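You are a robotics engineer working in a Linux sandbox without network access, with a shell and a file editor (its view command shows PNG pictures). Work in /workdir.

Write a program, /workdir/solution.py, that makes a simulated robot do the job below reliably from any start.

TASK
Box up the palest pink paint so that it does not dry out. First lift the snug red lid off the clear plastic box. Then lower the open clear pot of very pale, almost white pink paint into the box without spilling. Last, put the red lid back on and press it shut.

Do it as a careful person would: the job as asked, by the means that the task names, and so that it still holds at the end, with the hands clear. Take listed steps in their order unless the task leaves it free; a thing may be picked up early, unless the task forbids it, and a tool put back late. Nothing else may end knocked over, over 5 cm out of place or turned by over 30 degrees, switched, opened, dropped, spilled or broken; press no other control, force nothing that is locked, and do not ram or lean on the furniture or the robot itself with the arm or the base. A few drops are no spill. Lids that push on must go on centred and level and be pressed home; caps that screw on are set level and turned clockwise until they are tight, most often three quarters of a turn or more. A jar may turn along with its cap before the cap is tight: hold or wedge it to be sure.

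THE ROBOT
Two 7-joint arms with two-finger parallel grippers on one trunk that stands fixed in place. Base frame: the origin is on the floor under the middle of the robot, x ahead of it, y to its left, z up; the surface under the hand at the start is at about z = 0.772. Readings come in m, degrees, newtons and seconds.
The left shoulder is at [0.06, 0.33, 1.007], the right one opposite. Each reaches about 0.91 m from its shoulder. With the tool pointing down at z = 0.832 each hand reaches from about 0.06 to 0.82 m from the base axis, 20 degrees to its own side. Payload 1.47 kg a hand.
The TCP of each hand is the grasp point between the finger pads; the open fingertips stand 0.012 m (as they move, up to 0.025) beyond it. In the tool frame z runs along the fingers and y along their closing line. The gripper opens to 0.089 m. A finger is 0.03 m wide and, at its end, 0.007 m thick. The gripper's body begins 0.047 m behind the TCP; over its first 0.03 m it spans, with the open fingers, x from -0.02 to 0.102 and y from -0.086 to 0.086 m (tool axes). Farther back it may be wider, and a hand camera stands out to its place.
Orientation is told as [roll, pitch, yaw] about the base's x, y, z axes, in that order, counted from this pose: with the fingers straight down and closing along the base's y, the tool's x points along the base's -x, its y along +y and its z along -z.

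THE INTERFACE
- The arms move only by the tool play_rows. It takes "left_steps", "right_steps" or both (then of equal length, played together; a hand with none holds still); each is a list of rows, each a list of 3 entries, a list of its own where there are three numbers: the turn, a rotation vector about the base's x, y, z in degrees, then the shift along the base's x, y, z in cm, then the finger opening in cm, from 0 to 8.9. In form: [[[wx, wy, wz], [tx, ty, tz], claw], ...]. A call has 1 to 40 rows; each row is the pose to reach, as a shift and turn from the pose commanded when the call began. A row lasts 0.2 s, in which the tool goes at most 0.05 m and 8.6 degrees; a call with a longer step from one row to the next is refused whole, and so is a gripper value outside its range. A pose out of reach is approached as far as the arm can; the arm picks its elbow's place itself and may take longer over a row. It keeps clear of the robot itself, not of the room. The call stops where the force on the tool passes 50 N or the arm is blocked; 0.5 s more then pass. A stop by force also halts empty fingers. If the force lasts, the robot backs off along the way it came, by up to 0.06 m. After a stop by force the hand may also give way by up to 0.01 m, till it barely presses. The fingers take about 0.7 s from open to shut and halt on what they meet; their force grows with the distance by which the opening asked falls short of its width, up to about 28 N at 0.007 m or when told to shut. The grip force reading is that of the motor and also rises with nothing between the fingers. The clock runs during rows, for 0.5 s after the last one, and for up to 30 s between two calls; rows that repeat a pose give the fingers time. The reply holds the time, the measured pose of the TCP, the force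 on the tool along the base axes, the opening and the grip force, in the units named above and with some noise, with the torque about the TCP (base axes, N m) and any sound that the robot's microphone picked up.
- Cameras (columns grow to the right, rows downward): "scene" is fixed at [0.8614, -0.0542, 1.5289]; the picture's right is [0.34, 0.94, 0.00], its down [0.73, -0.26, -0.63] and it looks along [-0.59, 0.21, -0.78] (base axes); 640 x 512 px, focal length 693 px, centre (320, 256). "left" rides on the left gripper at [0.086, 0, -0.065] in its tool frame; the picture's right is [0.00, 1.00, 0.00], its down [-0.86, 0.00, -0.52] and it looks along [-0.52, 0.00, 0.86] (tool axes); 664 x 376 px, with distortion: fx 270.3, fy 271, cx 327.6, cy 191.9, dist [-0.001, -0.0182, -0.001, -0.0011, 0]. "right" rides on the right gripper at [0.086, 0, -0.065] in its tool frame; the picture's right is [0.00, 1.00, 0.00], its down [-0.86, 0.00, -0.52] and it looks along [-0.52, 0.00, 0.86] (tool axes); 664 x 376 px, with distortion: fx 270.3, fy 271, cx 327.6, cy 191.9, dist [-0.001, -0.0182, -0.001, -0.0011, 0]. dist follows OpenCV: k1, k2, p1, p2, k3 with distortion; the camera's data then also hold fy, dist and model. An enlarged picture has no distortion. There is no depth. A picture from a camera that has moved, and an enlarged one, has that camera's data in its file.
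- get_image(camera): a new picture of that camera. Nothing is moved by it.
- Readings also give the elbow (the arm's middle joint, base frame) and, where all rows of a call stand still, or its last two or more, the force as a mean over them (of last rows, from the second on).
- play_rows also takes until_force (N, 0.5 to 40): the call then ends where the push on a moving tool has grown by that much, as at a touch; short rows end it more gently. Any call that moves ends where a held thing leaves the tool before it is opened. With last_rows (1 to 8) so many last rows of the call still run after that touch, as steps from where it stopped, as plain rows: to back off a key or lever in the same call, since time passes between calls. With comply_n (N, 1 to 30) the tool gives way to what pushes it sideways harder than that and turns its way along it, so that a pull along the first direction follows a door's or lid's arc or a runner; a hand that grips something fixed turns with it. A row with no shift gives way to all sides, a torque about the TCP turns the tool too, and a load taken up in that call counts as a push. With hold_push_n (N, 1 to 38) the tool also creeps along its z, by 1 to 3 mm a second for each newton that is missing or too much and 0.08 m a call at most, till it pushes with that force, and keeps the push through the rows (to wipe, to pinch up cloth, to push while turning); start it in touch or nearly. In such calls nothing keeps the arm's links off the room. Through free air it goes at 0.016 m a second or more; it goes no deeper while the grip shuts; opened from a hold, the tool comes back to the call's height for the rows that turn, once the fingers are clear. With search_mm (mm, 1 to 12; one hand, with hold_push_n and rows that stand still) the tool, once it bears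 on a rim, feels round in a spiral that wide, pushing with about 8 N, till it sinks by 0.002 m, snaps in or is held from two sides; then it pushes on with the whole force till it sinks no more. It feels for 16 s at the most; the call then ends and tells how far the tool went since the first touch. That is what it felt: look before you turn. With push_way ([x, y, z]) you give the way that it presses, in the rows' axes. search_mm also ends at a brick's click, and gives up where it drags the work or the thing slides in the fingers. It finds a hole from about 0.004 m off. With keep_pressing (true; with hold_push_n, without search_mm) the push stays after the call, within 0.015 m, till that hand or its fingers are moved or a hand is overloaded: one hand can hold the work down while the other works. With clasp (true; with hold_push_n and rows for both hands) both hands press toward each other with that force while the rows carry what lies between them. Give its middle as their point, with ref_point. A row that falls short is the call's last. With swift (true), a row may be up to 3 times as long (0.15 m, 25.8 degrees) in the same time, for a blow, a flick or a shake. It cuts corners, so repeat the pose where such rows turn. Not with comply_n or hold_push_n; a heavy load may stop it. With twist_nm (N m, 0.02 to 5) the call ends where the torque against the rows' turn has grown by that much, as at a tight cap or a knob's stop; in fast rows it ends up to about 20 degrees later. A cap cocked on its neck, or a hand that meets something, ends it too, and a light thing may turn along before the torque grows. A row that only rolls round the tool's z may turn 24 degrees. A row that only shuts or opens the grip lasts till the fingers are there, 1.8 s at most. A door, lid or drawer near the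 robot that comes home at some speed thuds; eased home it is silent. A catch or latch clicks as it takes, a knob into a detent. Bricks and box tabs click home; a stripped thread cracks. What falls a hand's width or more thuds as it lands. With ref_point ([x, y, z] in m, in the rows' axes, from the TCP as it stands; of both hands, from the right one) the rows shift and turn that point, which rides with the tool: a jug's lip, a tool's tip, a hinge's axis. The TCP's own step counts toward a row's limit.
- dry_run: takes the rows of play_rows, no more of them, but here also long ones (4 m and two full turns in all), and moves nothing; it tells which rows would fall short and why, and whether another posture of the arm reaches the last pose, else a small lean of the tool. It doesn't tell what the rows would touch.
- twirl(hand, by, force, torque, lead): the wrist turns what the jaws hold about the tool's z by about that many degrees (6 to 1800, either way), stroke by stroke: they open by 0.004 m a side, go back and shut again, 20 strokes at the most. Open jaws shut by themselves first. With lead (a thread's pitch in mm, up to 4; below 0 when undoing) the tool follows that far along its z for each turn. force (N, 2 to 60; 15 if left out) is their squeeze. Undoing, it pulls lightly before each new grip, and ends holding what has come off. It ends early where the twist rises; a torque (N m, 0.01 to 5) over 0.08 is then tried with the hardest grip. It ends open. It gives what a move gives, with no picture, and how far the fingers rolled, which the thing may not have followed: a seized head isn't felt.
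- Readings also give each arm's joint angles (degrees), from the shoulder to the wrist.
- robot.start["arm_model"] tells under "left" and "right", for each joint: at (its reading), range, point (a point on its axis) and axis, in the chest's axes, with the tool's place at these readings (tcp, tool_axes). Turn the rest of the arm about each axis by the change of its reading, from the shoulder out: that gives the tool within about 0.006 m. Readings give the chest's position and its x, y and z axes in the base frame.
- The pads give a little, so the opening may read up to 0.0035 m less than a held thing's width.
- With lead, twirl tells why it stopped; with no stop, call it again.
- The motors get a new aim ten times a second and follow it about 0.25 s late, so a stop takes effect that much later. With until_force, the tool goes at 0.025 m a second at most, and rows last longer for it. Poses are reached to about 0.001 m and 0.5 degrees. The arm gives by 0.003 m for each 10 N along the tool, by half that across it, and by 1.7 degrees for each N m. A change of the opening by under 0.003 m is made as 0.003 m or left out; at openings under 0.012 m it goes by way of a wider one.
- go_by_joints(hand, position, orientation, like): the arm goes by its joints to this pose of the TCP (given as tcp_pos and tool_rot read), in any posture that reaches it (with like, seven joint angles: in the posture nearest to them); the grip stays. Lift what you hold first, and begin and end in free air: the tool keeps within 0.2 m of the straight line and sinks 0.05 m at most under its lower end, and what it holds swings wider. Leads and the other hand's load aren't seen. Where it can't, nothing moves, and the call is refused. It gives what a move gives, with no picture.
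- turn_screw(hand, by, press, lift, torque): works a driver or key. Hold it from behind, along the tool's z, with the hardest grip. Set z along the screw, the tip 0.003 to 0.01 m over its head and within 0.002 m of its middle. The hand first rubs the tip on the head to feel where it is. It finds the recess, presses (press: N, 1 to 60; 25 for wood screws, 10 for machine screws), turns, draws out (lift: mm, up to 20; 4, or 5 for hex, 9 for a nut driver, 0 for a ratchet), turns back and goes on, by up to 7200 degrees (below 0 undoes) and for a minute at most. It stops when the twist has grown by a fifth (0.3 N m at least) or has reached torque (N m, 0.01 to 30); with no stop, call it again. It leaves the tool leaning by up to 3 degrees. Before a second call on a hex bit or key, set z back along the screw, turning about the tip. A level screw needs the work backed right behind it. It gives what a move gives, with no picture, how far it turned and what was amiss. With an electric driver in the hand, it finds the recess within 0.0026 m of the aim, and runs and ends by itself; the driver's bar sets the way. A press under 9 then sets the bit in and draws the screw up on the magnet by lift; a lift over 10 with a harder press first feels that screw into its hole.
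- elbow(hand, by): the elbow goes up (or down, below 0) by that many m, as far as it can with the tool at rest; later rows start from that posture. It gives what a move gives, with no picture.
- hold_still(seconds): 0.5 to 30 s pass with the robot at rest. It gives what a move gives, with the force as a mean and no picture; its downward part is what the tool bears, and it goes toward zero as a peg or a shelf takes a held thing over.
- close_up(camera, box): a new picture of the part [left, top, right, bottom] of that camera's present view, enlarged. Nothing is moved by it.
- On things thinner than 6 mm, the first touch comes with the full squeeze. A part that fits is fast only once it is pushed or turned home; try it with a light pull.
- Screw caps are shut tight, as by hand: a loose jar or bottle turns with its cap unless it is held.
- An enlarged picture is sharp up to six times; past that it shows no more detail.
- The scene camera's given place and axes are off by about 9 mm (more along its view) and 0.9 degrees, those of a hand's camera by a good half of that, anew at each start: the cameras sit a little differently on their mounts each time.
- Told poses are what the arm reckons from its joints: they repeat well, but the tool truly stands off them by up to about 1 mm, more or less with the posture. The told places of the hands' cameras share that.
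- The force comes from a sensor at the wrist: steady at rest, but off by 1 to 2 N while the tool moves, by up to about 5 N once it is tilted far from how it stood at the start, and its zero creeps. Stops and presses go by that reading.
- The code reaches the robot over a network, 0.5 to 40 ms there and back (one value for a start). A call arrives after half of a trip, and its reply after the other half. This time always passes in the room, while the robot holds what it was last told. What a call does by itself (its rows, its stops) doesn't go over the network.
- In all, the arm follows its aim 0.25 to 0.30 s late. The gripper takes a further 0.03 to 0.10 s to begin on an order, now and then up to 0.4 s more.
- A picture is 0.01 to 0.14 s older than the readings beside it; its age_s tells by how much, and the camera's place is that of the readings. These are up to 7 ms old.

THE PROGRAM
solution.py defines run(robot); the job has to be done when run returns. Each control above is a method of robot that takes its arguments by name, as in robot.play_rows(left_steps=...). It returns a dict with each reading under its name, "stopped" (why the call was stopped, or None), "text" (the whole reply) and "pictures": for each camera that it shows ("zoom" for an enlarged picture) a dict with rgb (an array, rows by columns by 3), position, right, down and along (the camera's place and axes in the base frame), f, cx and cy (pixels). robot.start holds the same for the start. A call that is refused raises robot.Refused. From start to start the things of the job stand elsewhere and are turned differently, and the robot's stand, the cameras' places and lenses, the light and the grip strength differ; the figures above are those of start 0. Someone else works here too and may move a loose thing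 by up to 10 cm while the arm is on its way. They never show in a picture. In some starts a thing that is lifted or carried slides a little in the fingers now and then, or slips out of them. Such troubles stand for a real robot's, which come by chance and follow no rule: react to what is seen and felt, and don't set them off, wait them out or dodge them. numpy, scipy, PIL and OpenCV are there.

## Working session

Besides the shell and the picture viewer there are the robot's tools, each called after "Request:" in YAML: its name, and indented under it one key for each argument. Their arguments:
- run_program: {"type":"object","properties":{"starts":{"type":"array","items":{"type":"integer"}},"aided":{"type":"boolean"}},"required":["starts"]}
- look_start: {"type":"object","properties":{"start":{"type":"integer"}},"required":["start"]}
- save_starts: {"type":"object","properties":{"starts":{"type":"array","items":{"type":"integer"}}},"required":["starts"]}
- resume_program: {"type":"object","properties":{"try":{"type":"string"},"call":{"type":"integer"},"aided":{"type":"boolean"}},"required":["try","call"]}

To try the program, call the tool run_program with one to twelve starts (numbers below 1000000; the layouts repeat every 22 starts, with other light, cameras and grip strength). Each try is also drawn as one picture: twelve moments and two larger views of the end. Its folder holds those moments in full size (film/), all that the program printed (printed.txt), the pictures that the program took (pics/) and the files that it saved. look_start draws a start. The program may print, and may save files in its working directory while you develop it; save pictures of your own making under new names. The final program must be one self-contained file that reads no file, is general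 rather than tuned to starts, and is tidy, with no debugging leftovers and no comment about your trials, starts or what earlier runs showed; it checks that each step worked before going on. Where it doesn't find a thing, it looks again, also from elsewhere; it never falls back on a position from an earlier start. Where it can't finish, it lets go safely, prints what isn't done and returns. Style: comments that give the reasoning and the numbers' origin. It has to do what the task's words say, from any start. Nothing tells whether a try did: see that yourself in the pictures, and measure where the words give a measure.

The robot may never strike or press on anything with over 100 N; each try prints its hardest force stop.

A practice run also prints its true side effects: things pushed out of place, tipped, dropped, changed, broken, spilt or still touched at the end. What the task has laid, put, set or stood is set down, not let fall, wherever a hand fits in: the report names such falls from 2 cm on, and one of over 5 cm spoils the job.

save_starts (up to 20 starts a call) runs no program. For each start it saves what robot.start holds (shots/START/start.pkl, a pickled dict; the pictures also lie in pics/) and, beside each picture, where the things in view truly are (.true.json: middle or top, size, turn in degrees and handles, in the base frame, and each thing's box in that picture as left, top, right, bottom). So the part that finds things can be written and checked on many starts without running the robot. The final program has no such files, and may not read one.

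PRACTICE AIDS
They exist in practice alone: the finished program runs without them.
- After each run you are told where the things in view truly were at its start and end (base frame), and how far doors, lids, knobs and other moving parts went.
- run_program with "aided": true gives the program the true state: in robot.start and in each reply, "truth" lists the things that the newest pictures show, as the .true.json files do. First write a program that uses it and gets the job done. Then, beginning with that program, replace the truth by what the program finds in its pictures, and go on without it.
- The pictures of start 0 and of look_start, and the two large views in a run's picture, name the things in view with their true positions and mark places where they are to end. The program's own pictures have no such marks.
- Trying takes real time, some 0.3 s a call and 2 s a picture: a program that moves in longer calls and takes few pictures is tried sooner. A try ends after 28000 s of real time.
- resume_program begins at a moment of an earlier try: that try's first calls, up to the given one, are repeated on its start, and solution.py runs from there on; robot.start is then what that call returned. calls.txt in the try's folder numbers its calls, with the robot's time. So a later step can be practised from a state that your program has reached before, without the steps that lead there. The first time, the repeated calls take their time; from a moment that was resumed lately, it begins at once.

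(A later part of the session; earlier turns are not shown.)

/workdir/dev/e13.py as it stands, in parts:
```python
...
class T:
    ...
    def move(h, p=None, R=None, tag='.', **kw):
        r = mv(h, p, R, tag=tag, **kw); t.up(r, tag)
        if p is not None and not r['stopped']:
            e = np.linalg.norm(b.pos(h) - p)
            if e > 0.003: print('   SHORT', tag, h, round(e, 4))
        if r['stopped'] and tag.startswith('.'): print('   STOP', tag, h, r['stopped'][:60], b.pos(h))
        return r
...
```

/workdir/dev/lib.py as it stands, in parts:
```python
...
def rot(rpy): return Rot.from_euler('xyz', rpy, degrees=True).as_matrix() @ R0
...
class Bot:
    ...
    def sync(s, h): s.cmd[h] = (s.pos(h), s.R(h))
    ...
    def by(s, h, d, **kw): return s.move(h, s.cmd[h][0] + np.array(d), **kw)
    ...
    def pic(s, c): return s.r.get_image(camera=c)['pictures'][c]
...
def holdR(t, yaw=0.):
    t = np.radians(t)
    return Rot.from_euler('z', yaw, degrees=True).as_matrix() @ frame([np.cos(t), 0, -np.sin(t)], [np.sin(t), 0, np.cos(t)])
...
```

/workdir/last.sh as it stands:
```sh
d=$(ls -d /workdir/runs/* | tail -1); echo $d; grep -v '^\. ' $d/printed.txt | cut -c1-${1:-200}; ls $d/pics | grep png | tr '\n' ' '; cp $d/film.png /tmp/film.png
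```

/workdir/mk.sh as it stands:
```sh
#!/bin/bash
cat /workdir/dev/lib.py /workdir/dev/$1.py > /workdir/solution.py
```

```bash
cd /workdir && for s in 0 1 20; do echo == $s; grep -v '^\.' runs/015_start$s/printed.txt | cut -c1-170 | head -75; done
```

```text
== 0
P left [0.48 0.05 0.  ] [0.59  0.218 0.   ]
hold left t 21.8 [0.418, 0.0501, 0.7991] [0.2, 69.9, -179.9] F [-0.5, -0.8, 1.1] T [0.06, 0.15, 0.07] w 0.0784 27.3   []
   q [159.3, 113.1, -56.7, 143.1, 106.4, 22.6, 25.0] [-0.1661, 0.1981, 0.866]
touch right t 35.7 [0.4796, 0.0072, 0.8611] [-0.1, -0.1, -179.8] F [0.3, 0.3, 0.5] T [-0.03, 0.01, 0.0] w 0.0234 0.1 STOP stopped in row 8 (right hand): the force on the 
pinch right t 37.0 [0.4795, 0.0073, 0.8612] [-0.1, -0.1, -179.9] F [-0.1, 0.7, 0.3] T [0.01, -0.01, -0.07] w 0.0119 28.2   []
pull right t 40.4 [0.4797, 0.0065, 0.8868] [0.0, -0.1, -179.9] F [0.2, 0.1, -0.4] T [-0.02, 0.03, 0.01] w 0.0119 28.1   ['heard: pop']
   * pull lid [0.481, 0.049, 0.856] 0.0 3
   * .side lid [0.481, -0.108, 0.856] 0.0 3
side right t 43.8 [0.4807, -0.1505, 0.8395] [0.0, -0.2, -179.9] F [0.1, 0.5, 0.0] T [-0.08, 0.01, 0.01] w 0.0119 28.0   []
   * side lid [0.481, -0.108, 0.809] 0.0 3
potgrip left t 59.3 [0.5903, 0.2181, 0.8051] [0.0, -0.1, 90.0] F [0.0, 0.2, 0.4] T [-0.05, -0.06, 0.01] w 0.0648 26.3   []
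potlift left t 61.4 [0.5896, 0.2181, 0.8803] [0.0, -0.1, 90.0] F [-0.1, 0.0, -1.8] T [0.0, -0.01, 0.01] w 0.0648 26.4   []
   * potlift pot  [0.589, 0.218, 0.875] 125.0 0
potover left t 66.2 [0.4807, 0.0503, 0.8804] [0.0, -0.2, 89.9] F [-0.1, 0.0, -1.3] T [-0.01, -0.01, 0.0] w 0.0648 26.2   []
   * potover pot  [0.481, 0.05, 0.875] 125.0 0
potin left t 71.4 [0.4809, 0.0502, 0.8089] [0.0, -0.1, 89.9] F [-0.2, 0.1, -1.3] T [-0.01, -0.03, 0.0] w 0.0648 25.7 STOP stopped in row 20 (left hand): the force on the 
   * potin pot  [0.481, 0.05, 0.803] 125.0 0
hold left t 90.3 [0.4187, 0.0495, 0.7987] [0.1, 70.0, -179.9] F [-0.8, -0.5, 0.9] T [0.04, 0.09, 0.06] w 0.0784 27.8   []
   q [159.1, 113.3, -56.7, 142.8, 106.3, 22.5, 25.3] [-0.1648, 0.1969, 0.8637]
   * .lift lid [0.481, -0.108, 0.856] 0.0 3
back right t 93.6 [0.4808, 0.0069, 0.887] [0.0, -0.1, -179.9] F [0.4, 0.3, -0.2] T [-0.05, 0.05, 0.0] w 0.0119 27.7   []
   * back lid [0.482, 0.049, 0.856] 0.0 3
   * . lid [0.481, 0.05, 0.846] 0.0 3
   * . lid [0.482, 0.05, 0.843] 0.0 2
   * .rel lid [0.481, 0.05, 0.833] 0.0 0
centre right t 104.1 [0.4816, 0.0496, 0.8615] [0.1, -0.2, 179.8] F [0.3, 0.6, 0.7] T [-0.07, 0.06, 0.0] w 0.0 21.5 STOP stopped in row 16 (right hand): the force on the t
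press right t 108.1 [0.4824, 0.0503, 0.8597] [-0.1, 0.0, 179.8] F [-7.2, -7.5, 24.2] T [-0.27, 0.24, 0.08] w 0.0 22.1   ['heard: snap']
   * press lid [0.482, 0.051, 0.831] 0.0 0
   SHORT press right 0.0148
   * . odds [0.481, 0.049, 0.802] 0.0 0
   * . lid [0.481, 0.049, 0.831] 0.0 0
== 1
P right [ 0.53 -0.05  0.  ] [ 0.661 -0.171  0.   ]
hold right t 21.2 [0.468, -0.0499, 0.7989] [0.0, 70.1, 180.0] F [-1.1, 1.0, -1.2] T [-0.04, -0.13, -0.14] w 0.0785 27.4   []
   q [82.8, 25.8, -30.2, 140.4, -118.4, 50.5, 171.0] [0.1071, -0.166, 1.2509]
touch left t 33.6 [0.5303, -0.0066, 0.8613] [0.0, -0.1, -180.0] F [0.4, 0.2, 0.3] T [-0.03, 0.03, 0.01] w 0.0235 0.1 STOP stopped in row 8 (left hand): the force on the t
pinch left t 34.9 [0.5302, -0.0068, 0.8614] [0.1, -0.1, -180.0] F [-1.5, -0.3, 1.6] T [-0.16, 0.06, 0.03] w 0.0119 28.1   []
pull left t 38.3 [0.5266, -0.0088, 0.8834] [0.1, -0.6, 179.8] F [-5.2, -0.7, -9.2] T [-0.03, 0.17, -0.05] w 0.0119 28.0   []
   * pull odds [0.535, -0.051, 0.821] -1.0 15
   * pull lid [0.528, -0.051, 0.849] -1.0 15
   SHORT pull left 0.0055
   * .side odds [0.585, -0.043, 0.802] 41.0 0
   * .side lid [0.585, -0.043, 0.831] 41.0 0
   STOP .side left stopped in row 5 (left hand): the held thing left the tool;  [0.5297 0.0753 0.8878]
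side left t 41.4 [0.53, 0.1507, 0.8395] [0.1, -0.1, -180.0] F [0.0, -0.3, 0.0] T [0.04, 0.01, 0.0] w 0.0 22.4   []
potgrip right t 60.7 [0.6612, -0.1708, 0.8052] [-0.1, 0.0, -89.8] F [0.0, 0.2, -0.1] T [-0.04, -0.03, 0.02] w 0.0653 26.9   []
potlift right t 62.9 [0.6613, -0.1709, 0.8804] [-0.1, 0.0, -89.8] F [-0.2, 0.0, -1.5] T [0.0, -0.02, 0.01] w 0.0653 26.3   []
   * potlift pot  [0.661, -0.171, 0.874] -147.0 0
potover right t 66.5 [0.5851, -0.0424, 0.8803] [0.0, 0.0, -49.0] F [-0.1, -0.1, -1.7] T [0.02, -0.01, 0.0] w 0.0649 25.8   []
   * potover pot  [0.585, -0.043, 0.875] -103.0 0
potin right t 68.8 [0.5858, -0.0429, 0.8686] [0.0, 0.0, -49.1] F [-0.1, 0.0, -0.3] T [-0.01, -0.01, 0.0] w 0.0653 26.5 STOP stopped in row 5 (right hand): the force on th
   * potin pot  [0.586, -0.043, 0.863] -104.0 0
hold right t 88.5 [0.5391, -0.084, 0.7986] [0.0, 70.0, -139.0] F [-3.0, 0.8, 1.4] T [-0.19, -0.1, -0.29] w 0.0785 27.7   []
   q [31.8, 50.9, -16.4, 136.5, -23.0, -80.4, 9.9] [0.2881, -0.206, 1.1531]
back left t 92.1 [0.5567, -0.0106, 0.8875] [-0.3, 0.2, -138.7] F [0.3, 0.1, 0.0] T [-0.02, 0.04, -0.01] w 0.0 22.3   []
   * back pot  [0.588, -0.046, 0.863] -102.0 0
   SHORT . left 0.0032
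   * .rel odds [0.589, -0.048, 0.802] 40.0 0
   * .rel pot  [0.595, -0.053, 0.864] -103.0 2
   * .rel lid [0.589, -0.048, 0.832] 40.0 0
   * . odds [0.586, -0.044, 0.802] 41.0 0
   * . pot  [0.594, -0.053, 0.868] -102.0 11
   * . lid [0.586, -0.044, 0.831] 41.0 0
   * . odds [0.601, -0.061, 0.806] 31.0 7
   * . pot  [0.611, -0.072, 0.866] -115.0 7
   * . lid [0.602, -0.064, 0.835] 31.0 7
   SHORT . left 0.0085
centre left t 99.9 [0.5856, -0.0354, 0.8796] [-0.6, 0.3, -138.4] F [-1.7, 2.2, 1.6] T [-0.03, -0.01, 0.0] w 0.0 22.7 STOP stopped in row 2 (left hand): the force on the t
press left t 105.5 [0.5891, -0.0403, 0.8776] [1.9, 0.7, -138.5] F [-2.3, 1.6, 2.9] T [-0.05, -0.07, -0.03] w 0.0 23.3 STOP stopped in row 25 (left hand): the force on the
   * press odds [0.605, -0.067, 0.806] 29.0 7
   * press pot  [0.615, -0.078, 0.866] -117.0 7
   * press lid [0.607, -0.07, 0.835] 29.0 7
   * .open odds [0.605, -0.065, 0.802] 29.0 0
   * .open pot  [0.607, -0.065, 0.863] -117.0 0
   * .open lid [0.605, -0.065, 0.831] 29.0 0
   SHORT .out right 0.0202
   SHORT .up right 0.0203
== 20
P right [0.58 0.05 0.  ] [ 0.723 -0.071  0.   ]
hold right t 22.3 [0.5179, 0.0496, 0.799] [0.7, 69.9, -179.3] F [-0.9, 0.0, -1.0] T [-0.07, -0.2, -0.04] w 0.0785 27.8   []
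   q [81.8, 38.6, -30.4, 118.6, -106.8, 42.0, 159.9] [0.117, -0.118, 1.208]
touch left t 36.4 [0.58, 0.0935, 0.8615] [0.0, -0.1, 179.8] F [0.2, 1.0, 0.5] T [-0.08, -0.01, 0.01] w 0.024 0.2 STOP stopped in row 8 (left hand): the force on the tool 
pinch left t 37.7 [0.5799, 0.093, 0.8615] [0.1, -0.1, 180.0] F [-0.3, -0.7, -0.1] T [-0.17, -0.11, -0.01] w 0.012 27.9   []
pull left t 41.1 [0.5801, 0.0927, 0.8871] [0.0, -0.1, 179.8] F [0.3, 0.4, -0.4] T [-0.06, 0.03, 0.0] w 0.012 28.0   ['heard: pop']
   * pull lid [0.581, 0.05, 0.857] 0.0 1
   * .side lid [0.58, 0.207, 0.857] 0.0 1
side left t 44.4 [0.5801, 0.2501, 0.8394] [-0.1, -0.2, 179.8] F [0.0, 0.5, -0.4] T [-0.04, -0.01, -0.01] w 0.012 28.1   []
   * side lid [0.58, 0.208, 0.809] 0.0 1
   SHORT .pothover right 0.0323
   SHORT .potlow right 0.0326
   STOP .potdown right stopped in row 6 (right hand): the force on the tool changed [ 0.7046 -0.0721  0.8378]
potgrip right t 61.3 [0.7057, -0.0685, 0.8503] [0.4, 0.5, -130.3] F [-1.7, 1.6, 13.8] T [-0.08, 0.13, -0.03] w 0.0 22.0   []
   * potgrip pot  [0.729, -0.072, 0.799] -161.0 0
potlift right t 62.4 [0.7158, -0.0719, 0.8646] [0.1, -0.2, -130.4] F [-0.1, 0.0, -0.4] T [0.0, -0.01, -0.01] w 0.0 23.5 STOP stopped in row 4 (right hand): the held thing
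potover right t 66.8 [0.5801, 0.0499, 0.8802] [-0.1, -0.2, -89.9] F [-0.1, -0.2, -0.1] T [0.02, -0.02, -0.01] w 0.0 22.4   []
   * potover odds [0.662, 0.082, 0.802] -1.0 0
   SHORT . right 0.016
potin right t 73.7 [0.6477, 0.076, 0.8003] [0.3, 0.1, -91.0] F [0.0, -0.1, 1.1] T [0.01, 0.0, 0.0] w 0.0 22.0   []
   SHORT potin right 0.0155
   * .rel odds [0.647, 0.082, 0.802] -1.0 0
   SHORT .potup right 0.016
   SHORT .potup right 0.0876
   SHORT .vert right 0.0886
   SHORT .prehold right 0.0893
   STOP .prehold2 right stopped in row 2 (right hand): the force on the tool changed [0.5142 0.0769 0.7901]
   * .in lid [0.582, 0.209, 0.809] 1.0 1
   STOP .in right stopped in row 8 (right hand): the force on the tool changed [0.5704 0.0822 0.7962]
hold right t 92.9 [0.57, 0.0815, 0.7982] [0.7, 69.8, 179.7] F [-0.7, 0.0, -1.1] T [-0.03, -0.2, 0.0] w 0.0 20.9   []
   * hold odds [0.675, 0.08, 0.802] 4.0 0
   q [105.2, 78.8, -72.3, 109.0, -53.5, 0.1, 138.0] [0.0319, -0.037, 1.048]
   * .lift lid [0.582, 0.209, 0.854] 0.0 4
back left t 95.3 [0.6127, 0.2083, 0.8883] [-0.4, 0.1, -178.2] F [-0.1, 0.4, -0.2] T [-0.05, -0.03, 0.0] w 0.0 22.6 STOP stopped in row 3 (left hand): the held thing left 
   * back lid [0.595, 0.195, 0.785] -1.0 3
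   SHORT . left 0.0544
   SHORT . left 0.1929
   SHORT . left 0.1945
   SHORT . left 0.0355
centre left t 120.4 [0.7044, 0.0652, 0.872] [-0.4, 0.0, -178.4] F [0.2, 0.3, 0.0] T [-0.04, 0.02, 0.0] w 0.0 22.4   []
   SHORT centre left 0.037
press left t 122.3 [0.7054, 0.0646, 0.8667] [-0.4, 0.0, -178.5] F [0.2, 0.2, 0.0] T [-0.03, 0.03, 0.0] w 0.0 23.1   []
   SHORT press left 0.0404
   SHORT . left 0.0393
   SHORT . left 0.2025
```

```bash
cd /workdir && cat > dev/e14.py <<'EOF'
def run(robot):
    b = Bot(robot)
    h = 'right'
    r = robot.dry_run(right_steps=[[[0, 0, -90], [20, 0, -20], 8.9], [[0, 0, -90], [45, 0, -20], 8.9]])
    print({k: v for k, v in r.items() if k not in ('pictures', 'truth')})
    r = robot.dry_run(right_steps=[[[0, 0, -90], [20, 0, -20], 8.9]])
    print({k: v for k, v in r.items() if k not in ('pictures', 'truth')})
    b.move(h, [0.6, -0.2, 1.0], rot([0, 0, -90]), tag='.')
    r = b.move(h, [0.85, -0.2, 1.0], rot([0, 0, -90]), tag='far'); print(r['text'][:900]); b.sync(h)
    b.move(h, [0.6, -0.2, 1.0], rot([0, 0, -179]), tag='.')
    for t in (20, 25, 30, 35):
        b.move(h, [0.66, -0.16, 0.87], holdR(t), tag='.')
        b.move(h, [0.66, -0.16, 0.83], tag='.', until_force=3)
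        b.move(h, [0.66, -0.16, 0.77], step=0.002, until_force=2.5, tag='TOUCH %d' % t)
        print(b.last[h + '_joint angles'], b.last[h + '_elbow'])
        if t == 20: b.pic('scene')
        b.by(h, [0, 0, 0.04], tag='.')
EOF
./mk.sh e14
```

```text
(no output)
```

Request:
run_program:
  starts: [4]

```text
start 4: the program ran to its end; ended at 46 s after 22 calls; force stops 0; side effects: none; picture: runs/016_start4/film.png
truly, at the start (base frame, m): odds box middle [0.58, 0.0, 0.802], turned 0.0 degrees; pot of pale pink paint middle [0.67, 0.111, 0.799], turned 0.0 degrees; lid middle [0.58, 0.0, 0.831], turned 0.0 degrees; finished canvas middle [0.62, 0.43, 0.756], turned -99.0 degrees
truly, at the end (base frame, m): odds box middle [0.58, 0.0, 0.802], turned 0.0 degrees; pot of pale pink paint middle [0.67, 0.111, 0.799], turned 0.0 degrees; lid middle [0.58, 0.0, 0.831], turned 0.0 degrees; rinse jar middle [0.81, -0.295, 0.822], turned -90.0 degrees; pot of violet paint middle [0.827, -0.045, 0.799], turned -143.0 degrees; pot of violet paint middle [0.908, -0.133, 0.799], turned 28.0 degrees; pot of purple paint middle [0.903, -0.042, 0.799], turned -141.0 degrees; pot lid middle [0.97, -0.177, 0.822], turned 28.0 degrees; pot of pink paint middle [0.97, -0.177, 0.855], turned -134.0 degrees; pot lid middle [0.881, 0.061, 0.822], turned -125.0 degrees; pot of pink paint middle [0.97, -0.177, 0.799], turned 28.0 degrees; pot of violet paint middle [0.881, 0.062, 0.855], turned -121.0 degrees; pot of violet paint middle [0.881, 0.061, 0.799], turned -125.0 degrees; pot of violet paint middle [0.821, 0.119, 0.799], turned -139.0 degrees; pot of purple paint middle [0.985, -0.101, 0.799], turned -140.0 degrees; canvas middle [0.835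, -0.45, 0.78], turned -88.0 degrees
nd): the force on the tool changed by as much as was asked; the commanded pose now lies on the row's line, as far along as the tool got []
[69.0, 69.6, -49.6, 125.6, 18.1, -48.4, 48.4] [0.2001, -0.077, 1.077]
. right t 17.4 [0.6594, -0.1598, 0.8347] [-0.1, 69.8, 179.8] F [0.1, 0.3, -0.5] T [0.0, -0.09, -0.02] w 0.0888 0.0   []
. right t 18.1 [0.6601, -0.1602, 0.87] [0.2, 65.2, -180.0] F [-0.1, -0.2, 0.0] T [0.03, -0.05, 0.03] w 0.0888 0.0   []
. right t 20.3 [0.6604, -0.1602, 0.8294] [0.1, 65.2, 180.0] F [0.3, 0.1, 0.2] T [0.01, 0.01, 0.0] w 0.0888 0.1   []
TOUCH 25 right t 25.3 [0.6601, -0.1596, 0.7906] [-0.1, 65.2, 179.8] F [0.0, 0.2, 0.3] T [0.03, -0.08, -0.01] w 0.0888 0.1 STOP stopped in row 22 (right hand): the force on the tool changed by as much as was asked; the commanded pose now lies on the row's line, as far along as the tool got []
[67.1, 65.1, -48.7, 126.1, 12.6, -45.0, 47.4] [0.2048, -0.0871, 1.099]
. right t 26.2 [0.6599, -0.1609, 0.8301] [0.2, 65.1, -180.0] F [0.4, 0.4, -0.3] T [-0.01, -0.05, -0.05] w 0.0888 0.0   []
. right t 27.8 [0.661, -0.1603, 0.8699] [0.0, 60.1, -179.8] F [-0.1, 0.1, -0.4] T [-0.01, -0.09, -0.01] w 0.0888 0.0   []
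. right t 30.1 [0.6604, -0.1604, 0.8297] [0.1, 60.1, -179.8] F [-0.1, 0.2, -0.3] T [-0.01, -0.07, -0.02] w 0.0888 0.0   []
TOUCH 30 right t 35.1 [0.6612, -0.16, 0.7909] [-0.1, 60.1, -179.9] F [0.4, 0.5, 0.4] T [-0.03, -0.1, -0.04] w 0.0888 0.0 STOP stopped in row 22 (right hand): the force on the tool changed by as much as was asked; the commanded pose now lies on the row's line, as far along as the tool got []
[64.4, 59.2, -47.7, 126.5, 5.8, -40.6, 46.2] [0.2121, -0.1029, 1.1259]
. right t 36.1 [0.6605, -0.1601, 0.8309] [0.1, 60.1, -179.7] F [0.3, 0.1, -0.5] T [0.0, -0.07, 0.0] w 0.0888 0.0   []
. right t 37.7 [0.6595, -0.1607, 0.8698] [0.1, 55.1, -179.7] F [0.0, 0.2, -0.1] T [-0.01, -0.04, -0.01] w 0.0888 0.0   []
. right t 39.8 [0.6593, -0.1608, 0.8288] [0.1, 55.1, -179.7] F [0.0, 0.0, -0.1] T [0.01, -0.03, 0.01] w 0.0888 0.0   []
TOUCH 35 right t 44.5 [0.6595, -0.1598, 0.7911] [0.0, 55.1, -179.8] F [0.1, -0.1, 0.2] T [0.04, -0.07, 0.01] w 0.0888 0.1 STOP stopped in row 21 (right hand): the force on the tool changed by as much as was asked; the commanded pose now lies on the row's line, as far along as the tool got []
[62.2, 53.7, -46.4, 126.8, 0.0, -35.2, 45.4] [0.214, -0.1201, 1.1511]
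. right t 45.5 [0.6585, -0.1605, 0.8302] [0.2, 55.1, -179.6] F [0.2, 0.1, -0.3] T [0.0, -0.05, 0.01] w 0.0888 0.1   []
```

```bash
cd /workdir && ./last.sh 1200
```

```text
/workdir/runs/016_start4
{'stopped': None, 'text': 'right hand would fall short: row 2 (row 2: the arm is stretched; short by 0.088 m and 0.0 degrees; no clear posture reaches the last pose from here)', 'right hand would fall short': 'row 2 (row 2: the arm is stretched; short by 0.088 m and 0.0 degrees; no clear posture reaches the last pose from here)'}
{'stopped': None, 'text': 'every row is in reach', 'every row is in reach': ''}
far right t 4.5 [0.7263, -0.1997, 0.9998] [0.0, 0.0, -90.0] F [-0.1, 0.3, -0.7] T [-0.04, -0.03, 0.02] w 0.0888 0.1   []
time_s: 4.5
left_tcp_pos: [0.4045, 0.2252, 1.0737]
left_tool_rot: [0.0, -0.1, 0.0]
left_ft_force: [0.0, -0.1, 0.0]
left_wrist_torque: [0.01, -0.01, 0.0]
left_gripper_width: 0.0888
left_grasp_force: 0.2
left_joint angles: [83.5, -39.9, -46.8, 120.3, -27.9, 89.4, -135.4]
left_elbow: [0.0799, 0.493, 1.2552]
right_tcp_pos: [0.7263, -0.1997, 0.9998]
right_tool_rot: [0.0, 0.0, -90.0]
right_ft_force: [-0.1, 0.3, -0.7]
right_wrist_torque: [-0.04, -0.03, 0.02]
right_gripper_width: 0.0888
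right_grasp_force: 0.1
right_joint angles: [16.0, 58.2, -22.0, 24.2, 18.8, 99.0, -83.1]
right_elbow: [0.3292, -0.2729, 1.1198]
right hand out of reach, approached as far as the arm can: row 4 (row 4: the arm is stretched; short by 0.017 m and 0.0 degrees)
right joints allow a turn about the tool's z of: [260.0, -90.0]
chest position: [0.0001, -0.0, 1.0069]
chest axes: [[1.0, 0.0, -0.0001], [0.0, 1.0, 0.0], [0.000
TOUCH 20 right t 16.4 [0.6598, -0.16, 0.7952] [-0.2, 69.8, 179.7] F [0.2, -0.2, 0.1] T [0.01, -0.02, 0.02] w 0.0888 0.1 STOP stopped in row 19 (right hand): the force on the tool changed by as much as was asked; the commanded pose now lies on the row's line, as far along as the tool got []
[69.0, 69.6, -49.6, 125.6, 18.1, -48.4, 48.4] [0.2001, -0.077, 1.077]
TOUCH 25 right t 25.3 [0.6601, -0.1596, 0.7906] [-0.1, 65.2, 179.8] F [0.0, 0.2, 0.3] T [0.03, -0.08, -0.01] w 0.0888 0.1 STOP stopped in row 22 (right hand): the force on the tool changed by as much as was asked; the commanded pose now lies on the row's line, as far along as the tool got []
[67.1, 65.1, -48.7, 126.1, 12.6, -45.0, 47.4] [0.2048, -0.0871, 1.099]
TOUCH 30 right t 35.1 [0.6612, -0.16, 0.7909] [-0.1, 60.1, -179.9] F [0.4, 0.5, 0.4] T [-0.03, -0.1, -0.04] w 0.0888 0.0 STOP stopped in row 22 (right hand): the force on the tool changed by as much as was asked; the commanded pose now lies on the row's line, as far along as the tool got []
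[64.4, 59.2, -47.7, 126.5, 5.8, -40.6, 46.2] [0.2121, -0.1029, 1.1259]
TOUCH 35 right t 44.5 [0.6595, -0.1598, 0.7911] [0.0, 55.1, -179.8] F [0.1, -0.1, 0.2] T [0.04, -0.07, 0.01] w 0.0888 0.1 STOP stopped in row 21 (right hand): the force on the tool changed by as much as was asked; the commanded pose now lies on the row's line, as far along as the tool got []
[62.2, 53.7, -46.4, 126.8, 0.0, -35.2, 45.4] [0.214, -0.1201, 1.1511]
000_left.png 000_right.png 000_scene.png 011_scene.png 
```

```bash
cd /workdir && cat > dev/lib2.py <<'EOF'
import numpy as np, cv2, time, pickle
from scipy.spatial.transform import Rotation as Rot
R0 = np.diag([-1., 1., -1.])
UP = np.array([0, 0, 1.])
def rot(rpy): return Rot.from_euler('xyz', rpy, degrees=True).as_matrix() @ R0
def Rz(a): return Rot.from_euler('z', a, degrees=True).as_matrix()
POT = 'pot of pale pink paint'
class Truth:
    def __init__(s, robot):
        s.r = robot; s.k = {}; s.log = []; s.last = robot.start; s.up(robot.start, 'start')
    def up(s, rep, tag):
        if 'left_tcp_pos' in rep: s.last = rep
        for t in rep.get('truth') or []:
            n = t['name']
            if n in ('lid', 'odds box', POT):
                o = s.k.get(n)
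                if o is not None and (np.linalg.norm(np.array(o['centre']) - t['centre']) > 0.0025 or abs(o['yaw'] - t['yaw']) > 1 or abs(o['tilt'] - t['tilt']) > 1):
                    print('   *', tag, n[:4], t['centre'], t['yaw'], t['tilt'], 't', s.last['time_s'])
                s.k[n] = t
    def look(s, h, tag):
        rep = s.r.get_image(camera=h); s.up(rep, tag)
        s.log.append(dict(tag=tag, cam=h, pic=rep['pictures'][h], truth=rep.get('truth'), known=dict(s.k), rd={k: v for k, v in s.last.items() if k not in ('pictures', 'truth')}))
    def c(s, n): return np.array(s.k[n]['centre'][:2] + [0.])
    def yaw(s, n): return s.k[n]['yaw']
class Hand:
    def __init__(s, robot, name, t):
        s.r, s.name, s.t = robot, name, t; s.side = 1 if name == 'left' else -1; s.claw = 8.9
    def read(s, key): return np.array(s.t.last[s.name + '_' + key])
    @property
    def pos(s): return s.read('tcp_pos')
    @property
    def rpy(s):
        r = s.read('tool_rot'); r[2] = s.unwrap(r[2]); return r
    def unwrap(s, yaw): return s.side * ((s.side * yaw + 50) % 360 - 50)
    def rows(s, path, step, turn):
        p0, a0 = s.pos, s.rpy; p, a = p0, a0; out = []
        for q, b in path:
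            b = np.array([b[0], b[1], s.unwrap(b[2])], float)
            n = max(1, int(np.ceil(max(np.linalg.norm(q - p) / step, np.linalg.norm(b - a) / turn))))
            for k in range(1, n + 1): out.append((p + (q - p) * k / n, a + (b - a) * k / n))
            p, a = q, b
        return out
    def enc(s, poses):
        p0, Ra = s.pos, rot(s.rpy)
        return [[list(Rot.from_matrix(rot(a) @ Ra.T).as_rotvec(degrees=True)), list(100 * (p - p0)), s.claw] for p, a in poses]
    def go(s, pos=None, rpy=None, claw=None, step=0.04, turn=7.5, hold=0, tag='.', **kw):
        pos = s.pos if pos is None else np.array(pos, float); rpy = s.rpy if rpy is None else rpy
        if claw is not None: s.claw = claw
        poses = s.rows([(pos, rpy)], step, turn); poses += poses[-1:] * hold
        n = int(np.ceil(len(poses) / max(1, np.ceil(len(poses) / 40), np.ceil(abs(poses[-1][1][2] - s.rpy[2]) / 150))))
        for k in range(0, len(poses), n):
            r = s.play(s.enc(poses[k:k + n]), tag, **kw)
            if r['stopped']: break
        e = np.linalg.norm(s.pos - pos)
        if e > 0.003 and not r['stopped']: print('   SHORT', tag, s.name, round(e, 4), [v for k, v in r.items() if 'reach' in k])
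        return r
    def by(s, d, step=0.04, claw=None, hold=0, tag='.', **kw):
        if claw is not None: s.claw = claw
        n = max(1, int(np.ceil(np.linalg.norm(d) / step)))
        return s.play([[[0, 0, 0], list(100 * np.array(d) * min(k, n) / n), s.claw] for k in range(1, n + 1 + hold)], tag, **kw)
    def grip(s, claw, tag='.'): return s.by([0, 0, 0], claw=claw, hold=1, tag=tag)
    def play(s, rows, tag, **kw):
        r = s.r.play_rows(**{s.name + '_steps': rows}, **kw); s.t.up(r, tag); h = s.name
        if not tag.startswith('.') or r['stopped']:
            print(tag, h[0], r['time_s'], r[h + '_tcp_pos'], r[h + '_tool_rot'], 'F', r[h + '_ft_force'], 'w', r[h + '_gripper_width'], (r['stopped'] or '')[:60][24:], r.get('heard', ''))
        return r
    def can(s, path):
        r = s.r.dry_run(**{s.name + '_steps': s.enc(s.rows(path, 0.3, 45))})
        return 'every row is in reach' in r
EOF
cat > dev/e15.py <<'EOF'
def run(robot):
    t = Truth(robot)
    try: job(robot, t)
    finally: pickle.dump(t.log, open('log.pkl', 'wb'))
def job(robot, t):
    c = t.c('lid'); p = t.c(POT)
    s = 1 if np.hypot(p[0] - .06, p[1] - .33) < np.hypot(p[0] - .06, p[1] + .33) else -1
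    W, H = [Hand(robot, n, t) for n in ('left', 'right')[::s]]
    print('W', W.name, c, p); c0 = c
    W.go([0.42, c[1] + s * 0.32, 1.08])
    for a in (0, 90, 180):
        H.go(t.c('lid') + UP * 1.0 - [0.03, 0, 0], [0, 0, -s * a], tag='.Hcal%d' % a); t.look(H.name, 'Hcal%d' % a)
    for k in range(4):
        c = t.c('lid'); ya = t.yaw('lid'); M = Rz(ya); A = [0, 68, 180 + ya]
        H.go(c + M @ [-0.12, 0, 0.92], A, tag='.prehold'); t.look(H.name, 'prehold_hi')
        if np.linalg.norm(t.c('lid') - c) > 0.003: continue
        H.go(c + M @ [-0.112, 0, 0.818], A, tag='.prehold2'); t.look(H.name, 'prehold')
        if np.linalg.norm(t.c('lid') - c) < 0.003: break
    H.go(c + M @ [-0.060, 0, 0.798], A, step=0.01, until_force=4, tag='.in')
    H.grip(0, 'hold'); t.look(H.name, 'held')
    print('   q', t.last[H.name + '_joint angles'], t.last[H.name + '_elbow'])
    c = t.c('lid'); ya = t.yaw('lid'); M = Rz(ya)
    if np.linalg.norm(c - c0) > 0.02:
        H.go(H.pos + c0 - c + UP * 0.001, A, step=0.01, tag='slide'); H.by([0, 0, -0.001]); t.look(H.name, 'held')
        c = t.c('lid'); ya = t.yaw('lid'); M = Rz(ya)
    for a in (0, 90, 180):
        W.go(c + UP * 1.01 + [0.0, s * 0.043, 0], [0, 0, s * a], tag='.Wcal%d' % a); t.look(W.name, 'Wcal%d' % a)
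    B = [0, 0, 180 + ya]; q = c + M @ [-0.03, s * 0.043, 0]
    W.go(q + UP * 0.92, B, claw=2.4, tag='.Whover'); t.look(W.name, 'Whover')
    W.go(q + UP * 0.870, B, tag='.Wdown')
    W.by([0, 0, -0.016], step=0.002, until_force=2.5, tag='touch')
    W.grip(0, 'pinch'); t.look(W.name, 'pinched'); t.look(H.name, 'pinchedH')
    z0 = W.pos[2]; u = M @ [0.45, 0, 1]
    for k in range(12):
        r = W.by(u * 0.002, hold=1, tag='.')
        print('   pull', k, r[W.name + '_ft_force'], t.k['odds box']['tilt'], r.get('heard', ''))
        if 'pop' in r['text']: break
    W.go(W.pos * [1, 1, 0] + UP * (z0 + 0.024), B, step=0.005, tag='pulled'); t.look(W.name, 'pulled'); t.look(H.name, 'pulledH')
    p = t.c(POT); side = -1 if p[1] > c[1] else 1
    park = c + [0.01, side * 0.135, 0]; q = park + [-0.03, s * 0.043, 0]
    W.go(q + UP * (z0 + 0.024), [0, 3.3, 180], step=0.02, tag='.side'); t.look(W.name, 'side')
    W.go(q + UP * 0.824, [0, 3.3, 180], step=0.015, tag='.side')
    W.by([0, 0, -0.016], step=0.002, until_force=2, tag='parked')
    W.grip(2.2); W.by([0, 0, 0.02], step=0.01)
    W.go(park + [0, 0, 0.97], [0, 0, 180], claw=8.9); t.look(W.name, 'parked'); t.look(H.name, 'openH')
    for k in range(4):
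        p = t.c(POT); d = p - t.c('odds box')
        ga = 90 if abs(d[1]) > 0.09 and d[0] < 0.13 else 180
        if k == 0: W.go(p + [-0.05, 0, 0.98], [0, 0, s * 90], tag='.potlook'); t.look(W.name, 'pot90')
        p = t.c(POT)
        for pitch in (0, 15, 25, 35):
            G = [0, pitch, s * ga]
            if W.can([(p + UP * 0.93, G), (p + UP * 0.805, G)]): break
        print('grasp', G)
        W.go(p + UP * 0.93, G, tag='.pothover'); t.look(W.name, 'pothover')
        if np.linalg.norm(t.c(POT) - p) > 0.003: continue
        W.go(p + UP * 0.865, G, tag='.potlow'); t.look(W.name, 'potlow')
        if np.linalg.norm(t.c(POT) - p) < 0.003: break
    W.go(p + UP * 0.805, G, step=0.01, until_force=4, tag='.potdown')
    W.grip(0, 'potgrip'); t.look(W.name, 'potgrip')
    W.go(p + UP * 0.877, G, step=0.01, tag='potlift'); t.look(W.name, 'potlift')
    c = t.c('odds box'); ya = t.yaw('odds box'); M = Rz(ya); G = [0, pitch, s * 90 + ya]; q = c + M @ [0.012, 0, 0]
    W.go(q + UP * 0.877, G, step=0.01, turn=4, tag='potover'); t.look(W.name, 'potover'); t.look(H.name, 'potoverH')
    W.go(q + UP * 0.80, G, step=0.004, until_force=3, tag='potin')
    W.grip(8.2)
    W.go(q + UP * 0.87, G, step=0.02, tag='.potup')
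    W.go(q + UP * 0.98, G, tag='.potup'); t.look(W.name, 'filled90'); t.look(H.name, 'filledH')
    for k in range(4):
        l = t.c('lid'); ya = t.yaw('lid'); M = Rz(ya); B = [0, 3.3, 180 + ya]; q = l + M @ [0, s * 0.043, 0]
        W.go(l + [-0.03, 0, 0.96], [0, 0, 180], claw=2.4, tag='.lidlook'); t.look(W.name, 'lidlook')
        if np.linalg.norm(t.c('lid') - l) > 0.003: continue
        W.go(q + UP * 0.87, B, tag='.lidhover'); t.look(W.name, 'lidhover')
        if np.linalg.norm(t.c('lid') - l) < 0.003: break
    W.go(q + UP * 0.824, B, tag='.')
    W.by([0, 0, -0.016], step=0.002, until_force=2, tag='touch2')
    W.grip(0, 'pinch2')
    W.go(q + UP * 0.885, B, step=0.01, tag='lift2'); t.look(W.name, 'lift2')
    c = t.c('odds box'); ya = t.yaw('odds box'); M = Rz(ya); B = [0, 0, 180 + ya]; q = c + M @ [0, s * 0.043, 0]
    W.go(q + UP * 0.885, B, step=0.02, tag='back'); t.look(H.name, 'hoverH'); t.look(W.name, 'hoverW')
    for k in range(2):
        d = t.c('odds box') - t.c('lid'); q = q + d
        W.go(q + UP * (z0 + (0.016, 0.010)[k]), B, step=0.003, tag='low'); t.look(H.name, 'lowH')
    W.grip(2.2); W.by([0, 0, 0.014]); t.look(H.name, 'released')
    W.go(c + UP * 0.880, B, claw=0, hold=3)
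    W.by([0, 0, -0.025], step=0.001, until_force=2.5, tag='centre')
    W.by([0, 0, -0.016], step=0.001, until_force=30, tag='press')
    W.go(c + UP * 0.9, B); t.look(H.name, 'pressed')
    W.go(c + [-0.05, s * 0.25, 1.0], B)
    H.grip(8.9)
    H.go(c + M @ [-0.112, 0, 0.818], A, step=0.02, tag='.out')
    H.go(c + M @ [-0.12, 0, 0.95], A, tag='.up'); t.look(H.name, 'end')
    print('END', t.k['lid']['centre'], t.k['odds box']['centre'], t.k[POT]['centre']); print(' ' * 2500)
EOF
cat > mk.sh <<'EOF'
#!/bin/bash
cat /workdir/dev/lib2.py /workdir/dev/$1.py > /workdir/solution.py
EOF
./mk.sh e15
```

```text
(no output)
```

Request:
run_program:
  starts: [0,1,20]
  aided: true

```text
start 0: the program ran to its end; ended at 107 s after 94 calls; force stops 0; side effects: none; picture: runs/017_start0/film.png
truly, at the start (base frame, m): odds box middle [0.48, 0.05, 0.802], turned 0.0 degrees; pot of pale pink paint middle [0.59, 0.218, 0.799], turned 125.0 degrees; lid middle [0.48, 0.05, 0.831], turned 0.0 degrees; rinse jar middle [0.71, -0.245, 0.822], turned -90.0 degrees; pot of violet paint middle [0.727, 0.005, 0.799], turned -143.0 degrees; finished canvas middle [0.52, 0.48, 0.756], turned -99.0 degrees; pot of violet paint middle [0.721, 0.169, 0.799], turned -139.0 degrees; pot of violet paint middle [0.808, -0.083, 0.799], turned 28.0 degrees; pot of violet paint middle [0.781, 0.112, 0.855], turned -121.0 degrees; pot of purple paint middle [0.803, 0.008, 0.799], turned -141.0 degrees
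truly, at the end (base frame, m): odds box middle [0.48, 0.05, 0.802], turned 0.0 degrees; lid middle [0.479, 0.054, 0.838], turned 0.0 degrees; finished canvas middle [0.52, 0.48, 0.756], turned -99.0 degrees; pot of violet paint middle [0.721, 0.169, 0.799], turned -139.0 degrees; pot of cobalt paint middle [0.681, 0.486, 0.775], turned -131.0 degrees; pot of violet paint middle [0.727, 0.005, 0.799], turned -143.0 degrees; pot of cobalt paint middle [0.767, 0.401, 0.775], turned -141.0 degrees; pot of violet paint middle [0.781, 0.112, 0.855], turned -121.0 degrees; pot lid middle [0.781, 0.111, 0.822], turned -125.0 degrees; pot of violet paint middle [0.798, 0.186, 0.799], turned -137.0 degrees; pot of cobalt paint middle [0.763, 0.487, 0.775], turned -109.0 degrees; pot of violet paint middle [0.781, 0.111, 0.799], turned -125.0 degrees

start 1: the program ran to its end; ended at 131 s after 101 calls; force stops 0; side effects: none; picture: runs/017_start1/film.png
truly, at the start (base frame, m): odds box middle [0.53, -0.05, 0.802], turned 0.0 degrees; pot of pale pink paint middle [0.661, -0.171, 0.799], turned -147.0 degrees; lid middle [0.53, -0.05, 0.831], turned 0.0 degrees; finished canvas middle [0.57, 0.38, 0.756], turned -99.0 degrees; pot of violet paint middle [0.771, 0.069, 0.799], turned -139.0 degrees; rinse jar middle [0.76, -0.345, 0.822], turned -90.0 degrees
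truly, at the end (base frame, m): odds box middle [0.54, -0.049, 0.802], turned 0.0 degrees; pot of pale pink paint middle [0.554, -0.049, 0.803], turned -149.0 degrees; lid middle [0.545, 0.067, 0.785], turned 17.0 degrees; rinse jar middle [0.76, -0.345, 0.822], turned -90.0 degrees; pot of violet paint middle [0.777, -0.095, 0.799], turned -143.0 degrees; pot of violet paint middle [0.771, 0.069, 0.799], turned -139.0 degrees; canvas middle [0.785, -0.5, 0.78], turned -88.0 degrees; pot of violet paint middle [0.831, 0.012, 0.855], turned -121.0 degrees; pot lid middle [0.831, 0.011, 0.822], turned -125.0 degrees; pot of violet paint middle [0.858, -0.183, 0.799], turned 28.0 degrees; pot of violet paint middle [0.831, 0.011, 0.799], turned -125.0 degrees

start 20: the program ran to its end; ended at 110 s after 95 calls; force stops 0; side effects: none; picture: runs/017_start20/film.png
truly, at the start (base frame, m): odds box middle [0.58, 0.05, 0.802], turned 0.0 degrees; pot of pale pink paint middle [0.723, -0.071, 0.799], turned -159.0 degrees; lid middle [0.58, 0.05, 0.831], turned 0.0 degrees
truly, at the end (base frame, m): odds box middle [0.581, 0.051, 0.802], turned 0.0 degrees; pot of pale pink paint middle [0.594, 0.053, 0.803], turned -74.0 degrees; lid middle [0.581, 0.051, 0.831], turned 0.0 degrees; rinse jar middle [0.81, -0.245, 0.822], turned -90.0 degrees; pot of violet paint middle [0.827, 0.005, 0.799], turned -143.0 degrees; pot of violet paint middle [0.821, 0.169, 0.799], turned -139.0 degrees; canvas middle [0.835, -0.4, 0.78], turned -88.0 degrees; pot of violet paint middle [0.881, 0.112, 0.855], turned -121.0 degrees; pot lid middle [0.881, 0.111, 0.822], turned -125.0 degrees; pot of violet paint middle [0.908, -0.083, 0.799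], turned 28.0 degrees
```

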